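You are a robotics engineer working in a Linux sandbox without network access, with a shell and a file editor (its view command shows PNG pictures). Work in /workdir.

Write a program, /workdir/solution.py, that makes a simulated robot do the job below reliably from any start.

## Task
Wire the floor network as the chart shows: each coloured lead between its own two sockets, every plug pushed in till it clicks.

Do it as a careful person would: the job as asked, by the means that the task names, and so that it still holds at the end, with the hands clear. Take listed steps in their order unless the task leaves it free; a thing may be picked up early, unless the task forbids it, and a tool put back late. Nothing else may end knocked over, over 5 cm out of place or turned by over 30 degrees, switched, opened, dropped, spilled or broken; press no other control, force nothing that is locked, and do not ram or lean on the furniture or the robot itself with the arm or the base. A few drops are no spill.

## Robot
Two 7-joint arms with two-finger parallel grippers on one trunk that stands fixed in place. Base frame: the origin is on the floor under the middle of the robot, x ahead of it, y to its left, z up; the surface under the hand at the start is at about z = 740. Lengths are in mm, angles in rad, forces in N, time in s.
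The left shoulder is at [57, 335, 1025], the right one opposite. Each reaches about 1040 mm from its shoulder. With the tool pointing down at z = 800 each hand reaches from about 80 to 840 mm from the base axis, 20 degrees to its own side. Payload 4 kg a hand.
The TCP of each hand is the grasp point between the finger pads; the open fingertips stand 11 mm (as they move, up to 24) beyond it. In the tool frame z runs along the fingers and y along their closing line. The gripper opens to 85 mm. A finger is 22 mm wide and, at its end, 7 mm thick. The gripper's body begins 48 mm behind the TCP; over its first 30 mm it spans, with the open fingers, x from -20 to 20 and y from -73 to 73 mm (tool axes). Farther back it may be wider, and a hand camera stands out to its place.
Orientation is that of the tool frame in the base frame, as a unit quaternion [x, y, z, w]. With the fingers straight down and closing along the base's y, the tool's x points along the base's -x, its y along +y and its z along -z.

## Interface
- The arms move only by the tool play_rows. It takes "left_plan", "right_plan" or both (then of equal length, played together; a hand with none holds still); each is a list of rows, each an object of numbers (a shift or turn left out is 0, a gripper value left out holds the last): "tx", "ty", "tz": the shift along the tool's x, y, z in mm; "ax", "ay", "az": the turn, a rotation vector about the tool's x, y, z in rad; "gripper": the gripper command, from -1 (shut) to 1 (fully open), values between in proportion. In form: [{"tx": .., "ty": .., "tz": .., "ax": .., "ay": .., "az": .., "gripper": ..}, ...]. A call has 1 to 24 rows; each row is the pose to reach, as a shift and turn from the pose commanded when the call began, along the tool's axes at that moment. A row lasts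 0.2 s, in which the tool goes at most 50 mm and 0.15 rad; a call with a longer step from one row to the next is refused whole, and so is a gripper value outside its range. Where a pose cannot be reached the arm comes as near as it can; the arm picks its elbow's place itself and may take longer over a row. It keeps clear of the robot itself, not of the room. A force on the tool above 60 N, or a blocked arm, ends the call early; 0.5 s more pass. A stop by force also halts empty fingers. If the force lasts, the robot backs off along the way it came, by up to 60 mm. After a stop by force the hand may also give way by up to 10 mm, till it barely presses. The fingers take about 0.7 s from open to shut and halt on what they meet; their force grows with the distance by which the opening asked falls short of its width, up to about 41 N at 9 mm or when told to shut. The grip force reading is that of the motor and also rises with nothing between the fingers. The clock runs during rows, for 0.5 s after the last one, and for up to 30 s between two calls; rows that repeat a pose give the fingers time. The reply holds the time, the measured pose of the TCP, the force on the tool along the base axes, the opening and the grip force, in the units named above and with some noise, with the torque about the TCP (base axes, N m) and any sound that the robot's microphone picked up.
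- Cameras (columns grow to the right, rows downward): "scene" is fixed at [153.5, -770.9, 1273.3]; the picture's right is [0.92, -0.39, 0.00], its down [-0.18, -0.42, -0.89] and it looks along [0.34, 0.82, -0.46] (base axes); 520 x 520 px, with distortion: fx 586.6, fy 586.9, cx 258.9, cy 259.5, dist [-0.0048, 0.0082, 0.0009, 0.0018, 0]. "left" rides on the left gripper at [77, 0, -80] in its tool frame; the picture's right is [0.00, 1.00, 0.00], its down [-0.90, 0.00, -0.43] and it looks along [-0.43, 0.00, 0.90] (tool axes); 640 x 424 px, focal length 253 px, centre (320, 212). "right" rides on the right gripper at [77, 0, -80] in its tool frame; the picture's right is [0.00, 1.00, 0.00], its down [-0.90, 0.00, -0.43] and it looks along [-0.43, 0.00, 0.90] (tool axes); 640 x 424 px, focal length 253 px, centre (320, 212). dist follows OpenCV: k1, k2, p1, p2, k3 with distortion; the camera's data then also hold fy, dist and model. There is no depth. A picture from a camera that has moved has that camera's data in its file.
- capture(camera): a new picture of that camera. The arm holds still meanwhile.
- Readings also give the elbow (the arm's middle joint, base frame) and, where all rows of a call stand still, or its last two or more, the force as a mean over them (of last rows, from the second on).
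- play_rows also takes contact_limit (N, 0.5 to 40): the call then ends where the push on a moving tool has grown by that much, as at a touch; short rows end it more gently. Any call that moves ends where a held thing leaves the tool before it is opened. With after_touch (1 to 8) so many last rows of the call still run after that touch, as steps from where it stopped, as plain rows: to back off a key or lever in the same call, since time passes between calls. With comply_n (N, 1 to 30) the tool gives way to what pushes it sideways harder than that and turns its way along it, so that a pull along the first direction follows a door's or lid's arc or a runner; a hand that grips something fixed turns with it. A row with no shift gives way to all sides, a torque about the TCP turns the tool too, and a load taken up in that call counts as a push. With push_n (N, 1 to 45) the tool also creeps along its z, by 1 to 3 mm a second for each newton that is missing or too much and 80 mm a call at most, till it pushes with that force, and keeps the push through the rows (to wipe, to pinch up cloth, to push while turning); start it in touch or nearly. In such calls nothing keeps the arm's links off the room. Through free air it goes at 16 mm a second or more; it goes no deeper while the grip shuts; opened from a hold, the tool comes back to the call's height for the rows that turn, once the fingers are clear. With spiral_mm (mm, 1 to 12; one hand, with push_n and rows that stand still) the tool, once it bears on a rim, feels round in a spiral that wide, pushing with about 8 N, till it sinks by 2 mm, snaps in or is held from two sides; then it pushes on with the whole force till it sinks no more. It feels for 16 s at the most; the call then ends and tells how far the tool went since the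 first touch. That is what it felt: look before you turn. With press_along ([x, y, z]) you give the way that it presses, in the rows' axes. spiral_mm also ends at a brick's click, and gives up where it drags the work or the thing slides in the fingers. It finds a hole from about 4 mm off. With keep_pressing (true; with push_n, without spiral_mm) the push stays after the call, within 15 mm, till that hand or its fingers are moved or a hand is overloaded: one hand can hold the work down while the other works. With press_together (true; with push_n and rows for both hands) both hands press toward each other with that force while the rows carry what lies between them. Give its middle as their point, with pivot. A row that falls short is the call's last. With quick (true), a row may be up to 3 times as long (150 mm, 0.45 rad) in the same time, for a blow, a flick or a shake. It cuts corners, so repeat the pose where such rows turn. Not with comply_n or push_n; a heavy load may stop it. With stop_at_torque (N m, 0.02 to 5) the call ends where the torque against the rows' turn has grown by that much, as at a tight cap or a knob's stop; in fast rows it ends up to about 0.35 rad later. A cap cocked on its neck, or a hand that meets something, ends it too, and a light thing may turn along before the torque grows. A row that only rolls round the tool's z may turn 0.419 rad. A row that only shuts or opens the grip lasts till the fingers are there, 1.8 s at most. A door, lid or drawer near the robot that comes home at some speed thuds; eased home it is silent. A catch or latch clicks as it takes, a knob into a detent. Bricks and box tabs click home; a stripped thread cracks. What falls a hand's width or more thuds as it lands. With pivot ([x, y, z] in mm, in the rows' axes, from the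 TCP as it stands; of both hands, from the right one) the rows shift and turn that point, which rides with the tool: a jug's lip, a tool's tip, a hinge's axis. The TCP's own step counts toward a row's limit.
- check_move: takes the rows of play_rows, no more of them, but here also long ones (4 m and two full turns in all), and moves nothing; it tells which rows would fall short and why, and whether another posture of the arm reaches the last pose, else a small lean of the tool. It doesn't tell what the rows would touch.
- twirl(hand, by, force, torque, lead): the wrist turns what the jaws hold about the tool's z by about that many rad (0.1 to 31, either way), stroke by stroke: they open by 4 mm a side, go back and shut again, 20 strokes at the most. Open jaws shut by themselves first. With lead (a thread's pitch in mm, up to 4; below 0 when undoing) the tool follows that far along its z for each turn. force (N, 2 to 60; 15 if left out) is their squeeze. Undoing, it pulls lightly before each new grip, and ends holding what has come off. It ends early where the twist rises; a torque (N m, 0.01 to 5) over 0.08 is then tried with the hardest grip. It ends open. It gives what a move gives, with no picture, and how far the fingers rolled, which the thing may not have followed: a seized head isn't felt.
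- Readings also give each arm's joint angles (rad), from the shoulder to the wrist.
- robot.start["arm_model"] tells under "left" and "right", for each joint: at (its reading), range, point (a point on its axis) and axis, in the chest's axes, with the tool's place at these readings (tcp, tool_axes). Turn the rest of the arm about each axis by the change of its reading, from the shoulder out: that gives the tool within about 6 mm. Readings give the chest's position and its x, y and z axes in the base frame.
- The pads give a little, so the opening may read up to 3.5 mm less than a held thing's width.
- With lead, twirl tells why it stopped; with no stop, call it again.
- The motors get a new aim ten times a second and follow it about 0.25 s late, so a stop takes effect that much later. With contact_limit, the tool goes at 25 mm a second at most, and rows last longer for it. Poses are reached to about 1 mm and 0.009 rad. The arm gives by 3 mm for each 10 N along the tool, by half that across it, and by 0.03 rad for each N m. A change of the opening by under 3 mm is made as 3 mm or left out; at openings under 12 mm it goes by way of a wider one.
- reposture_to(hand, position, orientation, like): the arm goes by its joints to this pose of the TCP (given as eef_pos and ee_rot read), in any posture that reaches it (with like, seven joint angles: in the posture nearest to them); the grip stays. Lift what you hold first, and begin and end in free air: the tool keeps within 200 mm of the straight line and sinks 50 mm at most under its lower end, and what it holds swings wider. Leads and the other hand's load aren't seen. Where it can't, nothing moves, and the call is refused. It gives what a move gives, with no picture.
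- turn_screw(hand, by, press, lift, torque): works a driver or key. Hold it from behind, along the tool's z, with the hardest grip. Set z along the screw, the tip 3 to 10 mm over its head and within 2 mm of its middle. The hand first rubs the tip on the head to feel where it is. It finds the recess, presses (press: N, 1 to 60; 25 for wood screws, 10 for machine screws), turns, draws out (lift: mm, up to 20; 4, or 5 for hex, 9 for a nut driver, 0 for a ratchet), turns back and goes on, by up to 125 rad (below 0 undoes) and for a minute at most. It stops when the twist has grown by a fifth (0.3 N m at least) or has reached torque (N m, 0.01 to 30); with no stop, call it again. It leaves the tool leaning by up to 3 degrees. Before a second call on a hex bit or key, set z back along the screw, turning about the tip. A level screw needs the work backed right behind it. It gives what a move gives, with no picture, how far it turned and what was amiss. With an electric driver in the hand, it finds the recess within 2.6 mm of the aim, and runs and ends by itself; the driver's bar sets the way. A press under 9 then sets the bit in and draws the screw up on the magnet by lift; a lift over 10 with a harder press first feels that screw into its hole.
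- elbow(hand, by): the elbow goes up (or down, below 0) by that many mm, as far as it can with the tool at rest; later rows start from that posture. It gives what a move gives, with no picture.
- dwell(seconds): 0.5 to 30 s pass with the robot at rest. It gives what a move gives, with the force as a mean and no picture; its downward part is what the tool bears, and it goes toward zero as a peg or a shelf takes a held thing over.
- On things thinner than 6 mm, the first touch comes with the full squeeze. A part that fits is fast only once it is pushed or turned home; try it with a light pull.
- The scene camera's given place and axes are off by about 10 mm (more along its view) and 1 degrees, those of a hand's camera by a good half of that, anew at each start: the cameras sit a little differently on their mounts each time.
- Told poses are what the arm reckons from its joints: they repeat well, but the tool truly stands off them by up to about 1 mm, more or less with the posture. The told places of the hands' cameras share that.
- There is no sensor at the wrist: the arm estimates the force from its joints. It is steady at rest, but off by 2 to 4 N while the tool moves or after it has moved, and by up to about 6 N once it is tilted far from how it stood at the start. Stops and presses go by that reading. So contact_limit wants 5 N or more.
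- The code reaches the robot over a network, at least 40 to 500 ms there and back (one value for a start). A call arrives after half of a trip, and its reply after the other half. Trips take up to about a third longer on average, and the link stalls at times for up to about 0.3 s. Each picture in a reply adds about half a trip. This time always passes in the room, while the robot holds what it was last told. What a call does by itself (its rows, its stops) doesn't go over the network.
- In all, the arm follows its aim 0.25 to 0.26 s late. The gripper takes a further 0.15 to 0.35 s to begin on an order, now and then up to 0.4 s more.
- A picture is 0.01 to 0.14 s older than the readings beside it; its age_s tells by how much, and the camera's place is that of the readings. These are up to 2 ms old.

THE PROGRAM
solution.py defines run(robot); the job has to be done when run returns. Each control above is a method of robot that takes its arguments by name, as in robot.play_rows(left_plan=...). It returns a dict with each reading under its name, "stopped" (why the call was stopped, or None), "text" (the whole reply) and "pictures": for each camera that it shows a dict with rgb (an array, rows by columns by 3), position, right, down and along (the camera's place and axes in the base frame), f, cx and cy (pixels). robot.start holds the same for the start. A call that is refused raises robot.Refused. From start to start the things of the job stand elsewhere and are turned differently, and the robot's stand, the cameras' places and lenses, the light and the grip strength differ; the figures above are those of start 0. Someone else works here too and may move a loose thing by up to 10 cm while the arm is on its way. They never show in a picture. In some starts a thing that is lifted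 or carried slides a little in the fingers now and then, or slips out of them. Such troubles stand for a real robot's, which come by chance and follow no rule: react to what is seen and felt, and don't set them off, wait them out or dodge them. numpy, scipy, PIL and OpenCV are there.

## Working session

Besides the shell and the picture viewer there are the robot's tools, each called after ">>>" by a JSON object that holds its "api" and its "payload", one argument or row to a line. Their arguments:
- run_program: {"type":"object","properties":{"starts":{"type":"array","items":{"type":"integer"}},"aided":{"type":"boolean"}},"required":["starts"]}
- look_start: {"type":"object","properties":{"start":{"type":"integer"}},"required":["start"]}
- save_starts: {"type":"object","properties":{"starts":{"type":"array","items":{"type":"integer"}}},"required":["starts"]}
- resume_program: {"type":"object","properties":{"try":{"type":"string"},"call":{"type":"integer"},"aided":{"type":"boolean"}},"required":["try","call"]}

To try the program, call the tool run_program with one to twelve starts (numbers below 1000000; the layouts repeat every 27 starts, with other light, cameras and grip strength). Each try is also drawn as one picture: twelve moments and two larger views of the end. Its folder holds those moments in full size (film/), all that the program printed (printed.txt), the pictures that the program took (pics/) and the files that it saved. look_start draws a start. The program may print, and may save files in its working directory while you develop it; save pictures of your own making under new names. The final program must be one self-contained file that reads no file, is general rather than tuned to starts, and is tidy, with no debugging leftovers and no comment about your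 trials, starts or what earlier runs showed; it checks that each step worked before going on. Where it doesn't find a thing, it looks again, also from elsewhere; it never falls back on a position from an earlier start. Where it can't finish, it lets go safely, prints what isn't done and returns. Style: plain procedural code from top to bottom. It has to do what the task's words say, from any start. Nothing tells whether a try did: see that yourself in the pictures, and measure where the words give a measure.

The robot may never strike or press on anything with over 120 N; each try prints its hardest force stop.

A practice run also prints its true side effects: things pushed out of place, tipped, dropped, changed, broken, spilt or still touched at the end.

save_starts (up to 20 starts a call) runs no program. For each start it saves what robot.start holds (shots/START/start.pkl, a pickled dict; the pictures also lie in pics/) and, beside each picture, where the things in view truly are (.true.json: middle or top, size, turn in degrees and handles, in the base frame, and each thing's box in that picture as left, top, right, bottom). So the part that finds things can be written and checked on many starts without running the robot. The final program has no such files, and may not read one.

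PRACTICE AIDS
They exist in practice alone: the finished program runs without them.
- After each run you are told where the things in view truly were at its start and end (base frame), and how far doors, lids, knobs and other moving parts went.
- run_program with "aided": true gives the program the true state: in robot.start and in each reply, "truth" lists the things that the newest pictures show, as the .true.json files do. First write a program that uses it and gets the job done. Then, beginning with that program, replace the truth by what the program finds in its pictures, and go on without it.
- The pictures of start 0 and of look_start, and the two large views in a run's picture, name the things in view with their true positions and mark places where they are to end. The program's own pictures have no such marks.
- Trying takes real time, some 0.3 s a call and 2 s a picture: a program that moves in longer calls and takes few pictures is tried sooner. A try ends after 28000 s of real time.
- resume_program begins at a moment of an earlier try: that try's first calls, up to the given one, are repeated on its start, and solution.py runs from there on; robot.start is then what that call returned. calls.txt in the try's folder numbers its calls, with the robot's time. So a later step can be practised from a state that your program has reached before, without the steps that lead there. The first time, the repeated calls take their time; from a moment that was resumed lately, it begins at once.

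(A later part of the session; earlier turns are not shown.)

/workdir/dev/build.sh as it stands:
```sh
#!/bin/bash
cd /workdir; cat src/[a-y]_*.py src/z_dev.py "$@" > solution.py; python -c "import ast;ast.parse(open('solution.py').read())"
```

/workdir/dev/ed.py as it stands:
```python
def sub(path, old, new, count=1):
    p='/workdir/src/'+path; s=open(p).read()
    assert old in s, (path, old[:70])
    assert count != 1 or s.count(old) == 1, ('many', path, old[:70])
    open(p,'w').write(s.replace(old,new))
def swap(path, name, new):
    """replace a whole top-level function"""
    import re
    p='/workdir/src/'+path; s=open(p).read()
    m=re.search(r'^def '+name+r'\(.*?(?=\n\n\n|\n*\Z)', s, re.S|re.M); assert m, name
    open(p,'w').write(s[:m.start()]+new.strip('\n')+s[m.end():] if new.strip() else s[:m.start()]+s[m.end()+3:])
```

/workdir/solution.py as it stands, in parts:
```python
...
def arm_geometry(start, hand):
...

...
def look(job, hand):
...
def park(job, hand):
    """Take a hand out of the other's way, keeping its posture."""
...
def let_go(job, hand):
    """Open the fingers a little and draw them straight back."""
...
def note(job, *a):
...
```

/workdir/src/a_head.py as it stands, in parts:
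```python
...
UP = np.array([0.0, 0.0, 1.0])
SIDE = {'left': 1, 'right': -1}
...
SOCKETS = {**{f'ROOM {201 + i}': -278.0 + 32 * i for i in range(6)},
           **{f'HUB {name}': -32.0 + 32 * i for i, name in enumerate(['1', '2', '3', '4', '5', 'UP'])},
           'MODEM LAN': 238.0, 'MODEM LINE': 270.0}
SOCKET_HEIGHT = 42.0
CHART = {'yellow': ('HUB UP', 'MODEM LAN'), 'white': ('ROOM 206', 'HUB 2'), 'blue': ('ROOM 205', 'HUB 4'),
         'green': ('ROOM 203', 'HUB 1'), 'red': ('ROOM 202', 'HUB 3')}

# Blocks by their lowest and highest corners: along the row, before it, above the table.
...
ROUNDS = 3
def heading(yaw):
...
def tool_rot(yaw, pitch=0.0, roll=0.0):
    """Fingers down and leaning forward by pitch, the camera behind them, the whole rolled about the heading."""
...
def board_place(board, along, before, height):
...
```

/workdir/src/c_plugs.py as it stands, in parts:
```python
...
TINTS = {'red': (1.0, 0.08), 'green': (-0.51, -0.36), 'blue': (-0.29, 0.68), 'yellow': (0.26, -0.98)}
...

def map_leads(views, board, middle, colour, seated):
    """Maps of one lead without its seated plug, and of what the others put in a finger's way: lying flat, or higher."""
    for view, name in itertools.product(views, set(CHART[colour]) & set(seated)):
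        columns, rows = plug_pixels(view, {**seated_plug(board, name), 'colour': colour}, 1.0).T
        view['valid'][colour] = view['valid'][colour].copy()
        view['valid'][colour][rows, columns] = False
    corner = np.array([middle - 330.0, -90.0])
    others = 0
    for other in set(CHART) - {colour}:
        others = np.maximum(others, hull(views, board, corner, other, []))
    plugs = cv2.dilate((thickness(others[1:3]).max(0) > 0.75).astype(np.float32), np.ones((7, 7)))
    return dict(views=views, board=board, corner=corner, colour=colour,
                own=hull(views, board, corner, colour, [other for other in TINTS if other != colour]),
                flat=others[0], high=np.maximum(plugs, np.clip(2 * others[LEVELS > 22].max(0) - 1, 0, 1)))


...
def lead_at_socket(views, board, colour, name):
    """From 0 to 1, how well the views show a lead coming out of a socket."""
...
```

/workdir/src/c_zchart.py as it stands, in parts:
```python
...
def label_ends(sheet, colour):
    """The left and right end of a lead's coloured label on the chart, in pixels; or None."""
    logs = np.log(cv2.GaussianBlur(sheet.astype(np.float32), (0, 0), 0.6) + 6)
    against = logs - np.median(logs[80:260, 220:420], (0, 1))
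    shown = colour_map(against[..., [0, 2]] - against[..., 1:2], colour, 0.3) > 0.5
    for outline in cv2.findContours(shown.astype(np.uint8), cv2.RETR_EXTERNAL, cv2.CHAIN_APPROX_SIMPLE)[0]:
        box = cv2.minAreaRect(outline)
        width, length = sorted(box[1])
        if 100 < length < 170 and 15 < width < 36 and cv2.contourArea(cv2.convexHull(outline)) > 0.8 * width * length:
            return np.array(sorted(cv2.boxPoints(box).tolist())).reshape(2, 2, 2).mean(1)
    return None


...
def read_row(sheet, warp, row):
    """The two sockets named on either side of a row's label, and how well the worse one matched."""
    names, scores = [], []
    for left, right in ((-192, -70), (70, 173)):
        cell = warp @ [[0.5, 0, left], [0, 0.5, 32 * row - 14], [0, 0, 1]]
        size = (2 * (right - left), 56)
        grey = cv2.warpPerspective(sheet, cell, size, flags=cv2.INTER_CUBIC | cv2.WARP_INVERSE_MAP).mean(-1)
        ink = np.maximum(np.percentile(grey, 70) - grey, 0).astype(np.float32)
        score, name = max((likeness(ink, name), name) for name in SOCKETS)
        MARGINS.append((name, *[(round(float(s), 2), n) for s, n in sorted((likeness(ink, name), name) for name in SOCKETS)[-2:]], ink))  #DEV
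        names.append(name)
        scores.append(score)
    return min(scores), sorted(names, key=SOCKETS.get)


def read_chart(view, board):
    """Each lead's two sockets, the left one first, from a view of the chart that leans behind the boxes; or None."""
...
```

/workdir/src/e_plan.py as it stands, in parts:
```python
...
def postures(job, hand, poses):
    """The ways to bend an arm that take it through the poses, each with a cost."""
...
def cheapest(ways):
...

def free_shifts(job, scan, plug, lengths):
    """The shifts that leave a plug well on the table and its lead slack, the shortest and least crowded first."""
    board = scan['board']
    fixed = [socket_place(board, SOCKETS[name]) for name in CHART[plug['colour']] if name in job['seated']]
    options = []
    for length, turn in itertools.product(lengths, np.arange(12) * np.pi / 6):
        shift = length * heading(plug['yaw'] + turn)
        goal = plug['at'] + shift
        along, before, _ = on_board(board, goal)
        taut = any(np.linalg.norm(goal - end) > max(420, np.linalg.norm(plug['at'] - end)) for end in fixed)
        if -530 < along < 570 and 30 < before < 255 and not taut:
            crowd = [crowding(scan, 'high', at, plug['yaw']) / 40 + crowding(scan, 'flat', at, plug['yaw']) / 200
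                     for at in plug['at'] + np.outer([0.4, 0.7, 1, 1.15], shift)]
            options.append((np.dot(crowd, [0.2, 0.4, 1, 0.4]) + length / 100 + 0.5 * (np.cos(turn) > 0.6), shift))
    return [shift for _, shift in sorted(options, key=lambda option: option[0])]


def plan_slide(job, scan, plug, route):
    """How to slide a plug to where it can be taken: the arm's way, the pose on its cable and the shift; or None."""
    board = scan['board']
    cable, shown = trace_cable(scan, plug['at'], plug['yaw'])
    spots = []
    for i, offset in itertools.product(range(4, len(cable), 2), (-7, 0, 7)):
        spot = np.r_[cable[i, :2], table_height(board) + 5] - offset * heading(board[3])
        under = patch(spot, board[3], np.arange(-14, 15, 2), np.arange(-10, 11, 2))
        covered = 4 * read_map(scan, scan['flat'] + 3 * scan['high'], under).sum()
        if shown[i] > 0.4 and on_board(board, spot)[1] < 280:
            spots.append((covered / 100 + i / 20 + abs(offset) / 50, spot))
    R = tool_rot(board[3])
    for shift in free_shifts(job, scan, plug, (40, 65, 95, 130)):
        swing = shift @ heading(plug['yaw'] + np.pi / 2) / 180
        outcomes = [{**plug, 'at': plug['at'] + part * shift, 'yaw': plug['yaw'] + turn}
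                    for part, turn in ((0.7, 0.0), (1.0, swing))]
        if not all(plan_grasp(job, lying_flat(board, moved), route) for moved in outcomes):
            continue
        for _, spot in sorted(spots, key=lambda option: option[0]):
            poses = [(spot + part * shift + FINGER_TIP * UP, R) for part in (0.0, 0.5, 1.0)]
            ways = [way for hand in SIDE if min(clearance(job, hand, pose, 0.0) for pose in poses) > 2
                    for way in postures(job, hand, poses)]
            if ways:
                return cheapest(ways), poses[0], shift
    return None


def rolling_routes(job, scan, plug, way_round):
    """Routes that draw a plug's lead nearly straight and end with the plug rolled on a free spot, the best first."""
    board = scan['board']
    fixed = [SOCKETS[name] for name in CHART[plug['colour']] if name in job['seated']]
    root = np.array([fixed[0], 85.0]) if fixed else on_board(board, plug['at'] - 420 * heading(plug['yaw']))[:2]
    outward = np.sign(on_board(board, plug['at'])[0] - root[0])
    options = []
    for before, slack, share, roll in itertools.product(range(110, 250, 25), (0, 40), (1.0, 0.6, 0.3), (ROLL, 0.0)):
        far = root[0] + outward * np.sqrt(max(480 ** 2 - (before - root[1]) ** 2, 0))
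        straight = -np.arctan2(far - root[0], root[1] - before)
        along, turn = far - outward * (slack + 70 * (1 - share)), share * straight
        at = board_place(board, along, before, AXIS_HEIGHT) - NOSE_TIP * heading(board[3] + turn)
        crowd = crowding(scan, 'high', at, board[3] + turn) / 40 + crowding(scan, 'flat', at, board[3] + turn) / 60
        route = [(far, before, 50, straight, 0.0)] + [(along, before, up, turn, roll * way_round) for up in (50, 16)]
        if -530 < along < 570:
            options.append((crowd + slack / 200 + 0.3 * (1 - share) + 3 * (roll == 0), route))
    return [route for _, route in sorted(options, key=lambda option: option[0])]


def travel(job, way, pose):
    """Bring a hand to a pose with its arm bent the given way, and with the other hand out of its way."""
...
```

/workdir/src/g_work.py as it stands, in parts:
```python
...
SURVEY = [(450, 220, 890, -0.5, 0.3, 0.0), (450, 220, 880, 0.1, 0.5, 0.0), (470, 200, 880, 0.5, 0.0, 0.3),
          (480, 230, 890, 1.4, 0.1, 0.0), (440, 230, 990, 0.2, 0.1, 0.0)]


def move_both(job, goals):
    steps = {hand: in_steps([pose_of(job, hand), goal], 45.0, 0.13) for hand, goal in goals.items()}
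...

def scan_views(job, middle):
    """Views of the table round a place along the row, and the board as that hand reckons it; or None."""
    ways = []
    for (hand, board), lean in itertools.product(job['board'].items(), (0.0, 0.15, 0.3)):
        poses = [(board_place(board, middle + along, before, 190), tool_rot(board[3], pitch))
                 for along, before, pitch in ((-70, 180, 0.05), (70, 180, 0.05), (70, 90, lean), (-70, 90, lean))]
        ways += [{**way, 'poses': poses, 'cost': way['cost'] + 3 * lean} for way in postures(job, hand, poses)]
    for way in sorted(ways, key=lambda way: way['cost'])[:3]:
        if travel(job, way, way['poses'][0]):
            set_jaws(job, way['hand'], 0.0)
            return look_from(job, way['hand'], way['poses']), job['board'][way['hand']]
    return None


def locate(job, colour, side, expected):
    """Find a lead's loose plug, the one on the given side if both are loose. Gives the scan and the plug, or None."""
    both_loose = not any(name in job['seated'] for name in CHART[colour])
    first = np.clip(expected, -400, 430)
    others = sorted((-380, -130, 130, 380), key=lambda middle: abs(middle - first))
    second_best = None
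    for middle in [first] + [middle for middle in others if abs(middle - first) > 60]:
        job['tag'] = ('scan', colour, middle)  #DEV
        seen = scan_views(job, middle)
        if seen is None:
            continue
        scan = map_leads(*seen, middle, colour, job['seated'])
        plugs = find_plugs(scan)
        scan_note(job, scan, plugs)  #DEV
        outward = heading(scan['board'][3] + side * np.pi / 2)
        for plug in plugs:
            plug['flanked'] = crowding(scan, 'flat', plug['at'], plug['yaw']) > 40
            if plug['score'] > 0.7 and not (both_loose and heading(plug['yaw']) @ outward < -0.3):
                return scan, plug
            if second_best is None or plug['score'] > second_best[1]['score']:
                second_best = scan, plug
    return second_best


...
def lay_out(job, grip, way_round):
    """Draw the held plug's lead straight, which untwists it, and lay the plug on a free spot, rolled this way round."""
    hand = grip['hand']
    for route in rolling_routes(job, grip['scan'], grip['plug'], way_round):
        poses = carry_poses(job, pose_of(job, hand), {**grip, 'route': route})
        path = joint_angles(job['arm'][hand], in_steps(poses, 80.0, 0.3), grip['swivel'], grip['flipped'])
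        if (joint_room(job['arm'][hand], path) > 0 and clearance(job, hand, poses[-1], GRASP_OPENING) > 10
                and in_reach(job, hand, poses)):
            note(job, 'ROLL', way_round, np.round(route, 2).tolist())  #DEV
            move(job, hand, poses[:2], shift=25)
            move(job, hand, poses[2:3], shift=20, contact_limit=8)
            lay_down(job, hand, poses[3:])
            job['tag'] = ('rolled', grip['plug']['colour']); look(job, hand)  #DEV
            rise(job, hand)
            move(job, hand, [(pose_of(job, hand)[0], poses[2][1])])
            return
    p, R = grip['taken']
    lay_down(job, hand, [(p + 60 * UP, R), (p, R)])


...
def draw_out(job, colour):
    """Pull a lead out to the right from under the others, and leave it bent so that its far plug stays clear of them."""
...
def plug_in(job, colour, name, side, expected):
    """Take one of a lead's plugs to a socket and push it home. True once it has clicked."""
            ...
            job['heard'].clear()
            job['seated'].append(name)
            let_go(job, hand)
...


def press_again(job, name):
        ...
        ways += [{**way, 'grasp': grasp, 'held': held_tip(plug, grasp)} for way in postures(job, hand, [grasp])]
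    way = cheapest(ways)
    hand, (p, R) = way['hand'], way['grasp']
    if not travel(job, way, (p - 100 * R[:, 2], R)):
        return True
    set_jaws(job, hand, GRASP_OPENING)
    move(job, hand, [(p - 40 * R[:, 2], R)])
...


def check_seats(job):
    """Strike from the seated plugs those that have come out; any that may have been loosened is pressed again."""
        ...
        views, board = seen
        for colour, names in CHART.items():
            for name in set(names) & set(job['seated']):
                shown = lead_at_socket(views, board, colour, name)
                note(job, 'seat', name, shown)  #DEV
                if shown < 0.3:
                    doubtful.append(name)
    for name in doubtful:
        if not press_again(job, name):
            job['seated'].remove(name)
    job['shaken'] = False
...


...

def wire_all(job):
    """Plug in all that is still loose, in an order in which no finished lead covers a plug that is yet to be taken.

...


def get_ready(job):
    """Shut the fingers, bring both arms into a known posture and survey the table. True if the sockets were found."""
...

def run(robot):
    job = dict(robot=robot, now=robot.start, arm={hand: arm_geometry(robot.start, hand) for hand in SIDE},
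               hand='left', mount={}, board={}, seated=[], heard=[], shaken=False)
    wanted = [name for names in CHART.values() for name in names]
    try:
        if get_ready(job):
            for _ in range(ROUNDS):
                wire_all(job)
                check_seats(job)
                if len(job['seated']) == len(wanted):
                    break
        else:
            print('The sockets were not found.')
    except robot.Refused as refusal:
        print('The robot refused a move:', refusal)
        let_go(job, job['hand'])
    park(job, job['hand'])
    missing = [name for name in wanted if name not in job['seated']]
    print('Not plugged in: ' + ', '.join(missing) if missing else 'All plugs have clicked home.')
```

View /workdir/view/a.png

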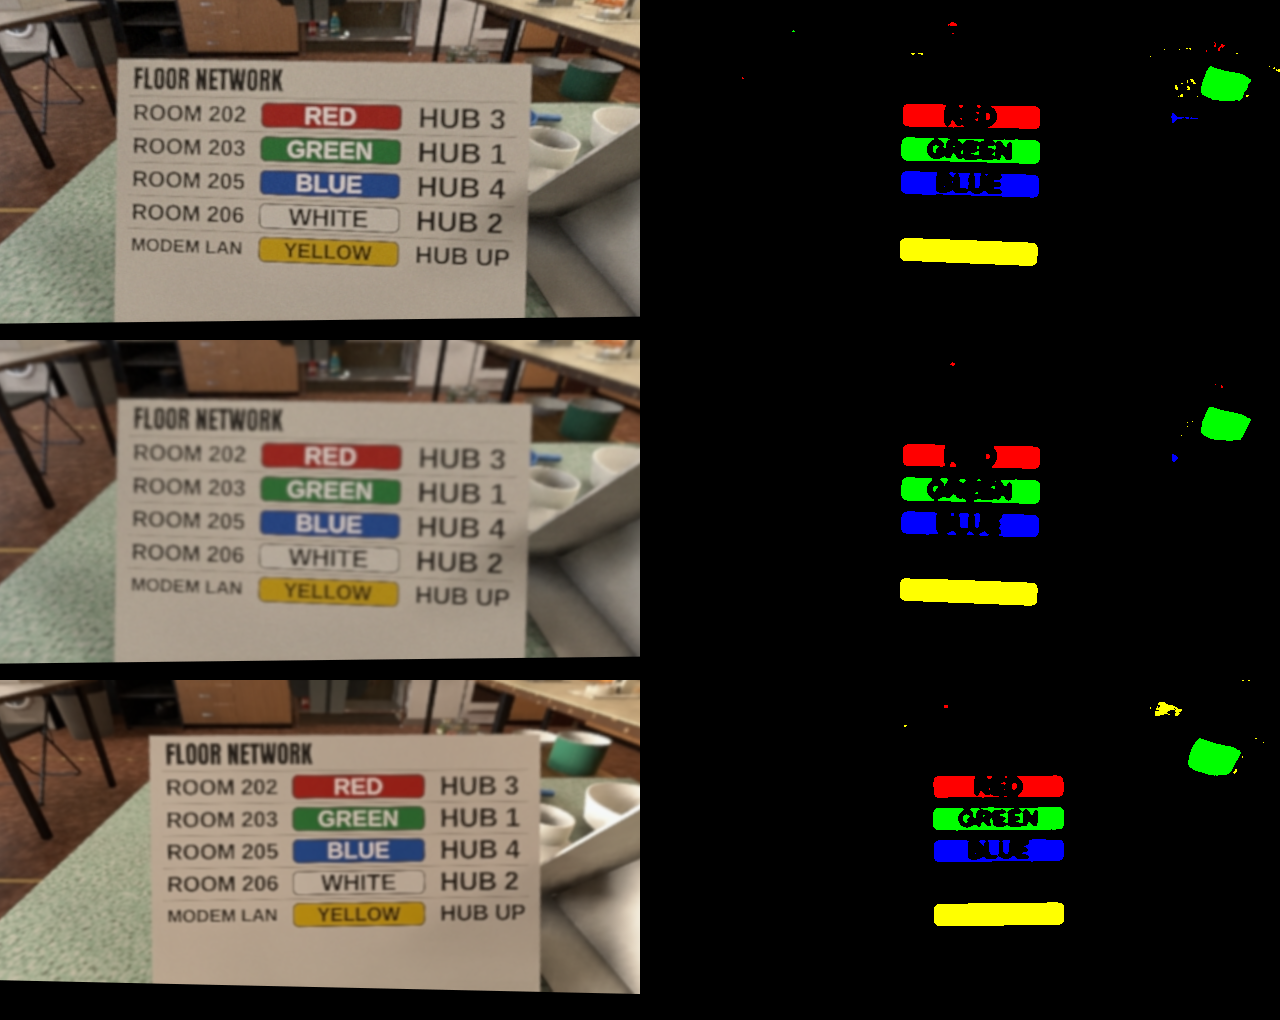

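```bash
cd /workdir && cat > /tmp/e.py <<'EOF'
exec(open('/workdir/dev/ed.py').read())
sub('c_zchart.py', '''    for outline in cv2.findContours(shown.astype(np.uint8), cv2''', '''    whole = cv2.morphologyEx(cv2.medianBlur(shown.astype(np.uint8), 5), cv2.MORPH_CLOSE, np.ones((1, 81)))
    for outline in cv2.findContours(whole, cv2''')
sub('a_head.py', '''CHART = {'yellow': ('HUB UP', 'MODEM LAN'), 'white': ('ROOM 206', 'HUB 2'), 'blue': ('ROOM 205', 'HUB 4'),
         'green': ('ROOM 203', 'HUB 1'), 'red': ('ROOM 202', 'HUB 3')}
''', '')
sub('c_plugs.py', '''def map_leads(views, board, middle, colour, seated):''', '''def map_leads(views, board, middle, colour, fixed):''')
sub('c_plugs.py', "itertools.product(views, set(CHART[colour]) & set(seated))", "itertools.product(views, fixed)")
sub('c_plugs.py', "for other in set(CHART) - {colour}:", "for other in {'white', *TINTS} - {colour}:")
sub('c_plugs.py', "corner=corner, colour=colour,\n", "corner=corner, colour=colour, fixed=fixed,\n")
sub('e_plan.py', "for name in CHART[plug['colour']] if name in job['seated']]", "for name in scan['fixed']]", 2)
sub('e_plan.py', "free_shifts(job, scan, plug, lengths)", "free_shifts(scan, plug)")
sub('e_plan.py', "itertools.product(lengths,", "itertools.product((40, 65, 95, 130),")
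sub('e_plan.py', "free_shifts(job, scan, plug, (40, 65, 95, 130))", "free_shifts(scan, plug)")
sub('e_plan.py', "rolling_routes(job, scan,", "rolling_routes(scan,")
sub('g_work.py', "rolling_routes(job, grip", "rolling_routes(grip")
sub('g_work.py', "    both_loose = not any(name in job['seated'] for name in CHART[colour])\n", "    fixed = [name for name, lead in job['seated'].items() if lead == colour]\n")
sub('g_work.py', "colour, job['seated'])\n        plugs", "colour, fixed)\n        plugs")
sub('g_work.py', "not (both_loose and heading(plug['yaw']) @ outward < -0.3)", "(fixed or heading(plug['yaw']) @ outward > -0.3)")
sub('g_work.py', "job['seated'].append(name)", "job['seated'][name] = colour")
sub('g_work.py', "job['seated'].remove(name)", "del job['seated'][name]")
sub('g_work.py', '''        for colour, names in CHART.items():
            for name in set(names) & set(job['seated']):
                shown = lead_at_socket(views, board, colour, name)
                note(job, 'seat', name, shown)  #DEV
                if shown < 0.3:
                    doubtful.append(name)
''', '''        doubtful = [name for name, colour in job['seated'].items() if lead_at_socket(views, board, colour, name) < 0.3]
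        note(job, 'seat', [round(float(lead_at_socket(views, board, colour, name)), 2) for name, colour in job['seated'].items()])  #DEV
''')
swap('g_work.py', 'wire_all', '''
def wire_all(job, chart):
    """Plug in all that is still loose, in an order in which no finished lead covers a plug that is yet to be taken.

    First come the left ends from the middle outward, then their right ends, and the lead at the far right last.
    """
    places = {colour: [SOCKETS[name] for name in names] for colour, names in chart.items()}
    last, *others = sorted(chart, key=places.get, reverse=True)
    steps = [(colour, 0, -230) for colour in others]
    steps += [(colour, 1, places[colour][0] + 400) for colour in sorted(others, key=lambda colour: places[colour][1])]
    for colour, end, expected in steps + [(last, 0, 150), (last, 1, 430)]:
        if chart[colour][end] in job['seated']:
            continue
        if (colour, end) == (last, 0) and colour not in job['seated'].values():
            draw_out(job, colour)
        plug_in(job, colour, chart[colour][end], 1 - 2 * end, expected)
''')
sub('g_work.py', '''def scan_views(''', '''def find_chart(job):
    """Read the chart from one place after another until two readings agree. Gives that reading, or None."""
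    board, readings = job['board']['left'], []
    for place in CHART_VIEWS:
        pose = board_place(board, *place), tool_rot(board[3], 0.75)
        way = cheapest(postures(job, 'left', [pose]))
        if way and travel(job, way, pose):
            job['tag'] = ('chart',)  #DEV
            chart = read_chart(look(job, 'left'), board)
            note(job, 'chart', chart)  #DEV
            if chart and chart in readings:
                return chart
            readings.append(chart)
    return None


def scan_views(''')
sub('g_work.py', '''(440, 230, 990, 0.2, 0.1, 0.0)]
''', '''(440, 230, 990, 0.2, 0.1, 0.0)]
# Places from which to read the chart: along the row, before it, height.
CHART_VIEWS = [(-170, -80, 330), (-190, -110, 320), (-140, -110, 320), (-170, -30, 350), (-260, -60, 340), (-80, -60, 340)]
''')
swap('g_work.py', 'run', '''
def run(robot):
    job = dict(robot=robot, now=robot.start, arm={hand: arm_geometry(robot.start, hand) for hand in SIDE},
               hand='left', mount={}, board={}, seated={}, heard=[], shaken=False)
    if not get_ready(job):
        print('Nothing is plugged in: the sockets were not found.')
        return
    chart = find_chart(job)
    if chart is None:
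        print('Nothing is plugged in: the chart could not be read.')
        return
    wanted = [name for names in chart.values() for name in names]
    for _ in range(ROUNDS):
        try:
            wire_all(job, chart)
            check_seats(job)
        except robot.Refused as refusal:
            print('The robot refused a move:', refusal)
            let_go(job, job['hand'])
        if len(job['seated']) == len(wanted):
            break
    park(job, job['hand'])
    missing = [name for name in wanted if name not in job['seated']]
    print('Not plugged in: ' + ', '.join(missing) if missing else 'All plugs have clicked home.')
''')
sub('g_work.py', '''    way = cheapest(ways)
    hand, (p, R) = way['hand'], way['grasp']
''', '''    way = cheapest(ways)
    if way is None:
        return True
    hand, (p, R) = way['hand'], way['grasp']
''')
EOF
python /tmp/e.py; dev/build.sh; grep -n CHART solution.py; python dev/t_chart.py runs/023*
```

```text
1068:CHART_VIEWS = [(-170, -80, 330), (-190, -110, 320), (-140, -110, 320), (-170, -30, 350), (-260, -60, 340), (-80, -60, 340)]
1108:    for place in CHART_VIEWS:
0 {'ROOM 202': [0.83, 0.12, 'ROOM 203'], 'HUB 3': [0.87, 0.14, 'HUB 2'], 'ROOM 203': [0.85, 0.1, 'ROOM 201'], 'HUB 1': [0.88, 0.17, 'HUB 3'], 'ROOM 205': [0.83, 0.05, 'ROOM 206'], 'HUB 4': [0.92, 0.24, 'HUB 1'], 'MODEM LAN': [0.89, 0.41, 'ROOM 205'], 'HUB UP': [0.93, 0.45, 'HUB 2'], 'ROOM 206': [0.84, 0.05, 'ROOM 205'], 'HUB 2': [0.86, 0.14, 'HUB 3']}
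1 {'ROOM 202': [0.76, 0.08, 'ROOM 201'], 'HUB 3': [0.85, 0.14, 'HUB 2'], 'ROOM 203': [0.77, 0.04, 'ROOM 201'], 'HUB 1': [0.8, 0.12, 'HUB 3'], 'ROOM 205': [0.75, 0.04, 'ROOM 206'], 'HUB 4': [0.87, 0.23, 'HUB 1'], 'MODEM LAN': [0.81, 0.33, 'ROOM 204'], 'HUB UP': [0.87, 0.42, 'HUB 4'], 'ROOM 206': [0.78, 0.05, 'ROOM 205'], 'HUB 2': [0.84, 0.13, 'HUB 3']}
```

View /workdir/view/a.png

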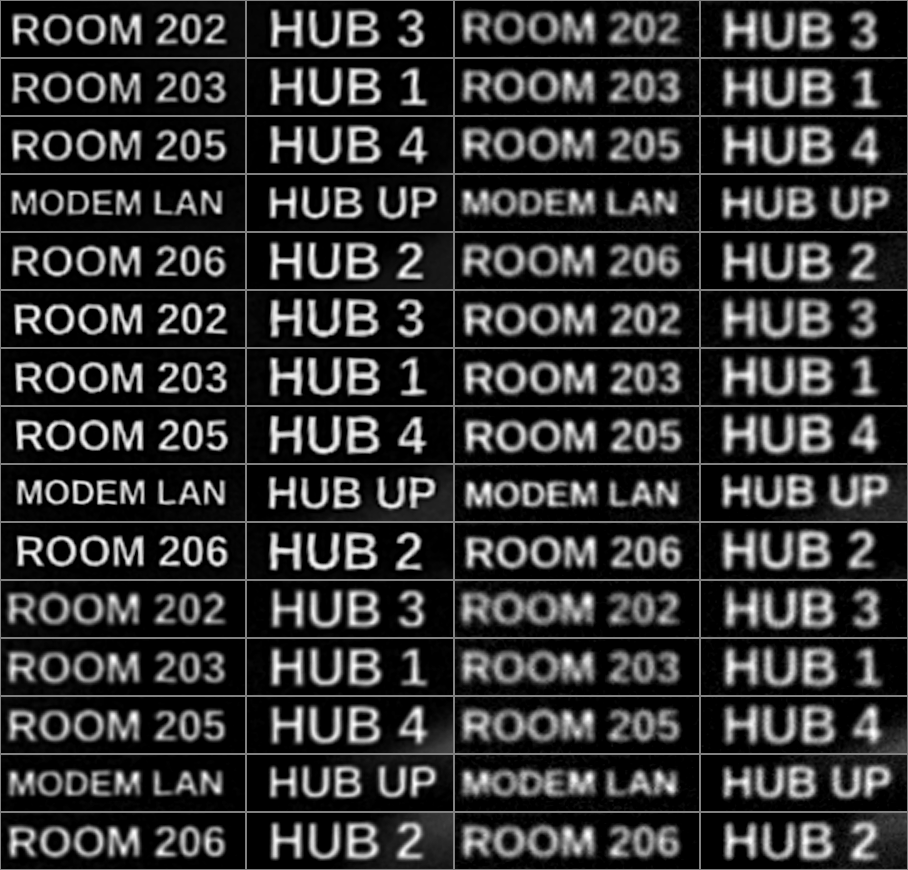

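```bash
cd /workdir && cat > /tmp/e.py <<'EOF'
exec(open('/workdir/dev/ed.py').read())
sub('c_zchart.py', '''        ink = np.maximum(np.percentile(grey, 70) - grey, 0).astype(np.float32)
''', '''        ink = np.float32(1 - (grey + 1) / cv2.morphologyEx(grey + 1, cv2.MORPH_CLOSE, np.ones((51, 1))))
''')
EOF
python /tmp/e.py; python dev/t_chart.py runs/023*; sed -i 's/np.ones((51, 1))/np.ones((25, 25))/' src/c_zchart.py; python dev/t_chart.py runs/023*; dev/build.sh
```

```text
0 {'ROOM 202': [0.81, 0.1, 'ROOM 203'], 'HUB 3': [0.87, 0.15, 'HUB 2'], 'ROOM 203': [0.85, 0.1, 'ROOM 201'], 'HUB 1': [0.88, 0.17, 'HUB 3'], 'ROOM 205': [0.83, 0.05, 'ROOM 206'], 'HUB 4': [0.92, 0.26, 'HUB 1'], 'MODEM LAN': [0.88, 0.4, 'ROOM 205'], 'HUB UP': [0.94, 0.46, 'MODEM LINE'], 'ROOM 206': [0.84, 0.06, 'ROOM 205'], 'HUB 2': [0.86, 0.15, 'HUB 3']}
1 {'ROOM 202': [0.75, 0.07, 'ROOM 201'], 'HUB 3': [0.84, 0.13, 'HUB 1'], 'ROOM 203': [0.77, 0.05, 'ROOM 201'], 'HUB 1': [0.79, 0.11, 'HUB 3'], 'ROOM 205': [0.74, 0.04, 'ROOM 206'], 'HUB 4': [0.86, 0.24, 'HUB 1'], 'MODEM LAN': [0.81, 0.33, 'ROOM 204'], 'HUB UP': [0.88, 0.43, 'HUB 4'], 'ROOM 206': [0.76, 0.06, 'ROOM 205'], 'HUB 2': [0.84, 0.13, 'HUB 3']}
0 {'ROOM 202': [0.82, 0.12, 'ROOM 203'], 'HUB 3': [0.87, 0.14, 'HUB 2'], 'ROOM 203': [0.84, 0.1, 'ROOM 201'], 'HUB 1': [0.88, 0.17, 'HUB 3'], 'ROOM 205': [0.83, 0.04, 'ROOM 206'], 'HUB 4': [0.91, 0.25, 'HUB 1'], 'MODEM LAN': [0.88, 0.4, 'ROOM 205'], 'HUB UP': [0.94, 0.45, 'MODEM LINE'], 'ROOM 206': [0.84, 0.06, 'ROOM 205'], 'HUB 2': [0.87, 0.13, 'HUB 3']}
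1 {'ROOM 202': [0.76, 0.07, 'ROOM 201'], 'HUB 3': [0.85, 0.13, 'HUB 2'], 'ROOM 203': [0.79, 0.05, 'ROOM 201'], 'HUB 1': [0.8, 0.12, 'HUB 3'], 'ROOM 205': [0.76, 0.04, 'ROOM 206'], 'HUB 4': [0.87, 0.24, 'HUB 1'], 'MODEM LAN': [0.81, 0.33, 'ROOM 204'], 'HUB UP': [0.88, 0.41, 'HUB 4'], 'ROOM 206': [0.79, 0.05, 'ROOM 205'], 'HUB 2': [0.84, 0.14, 'HUB 3']}
```

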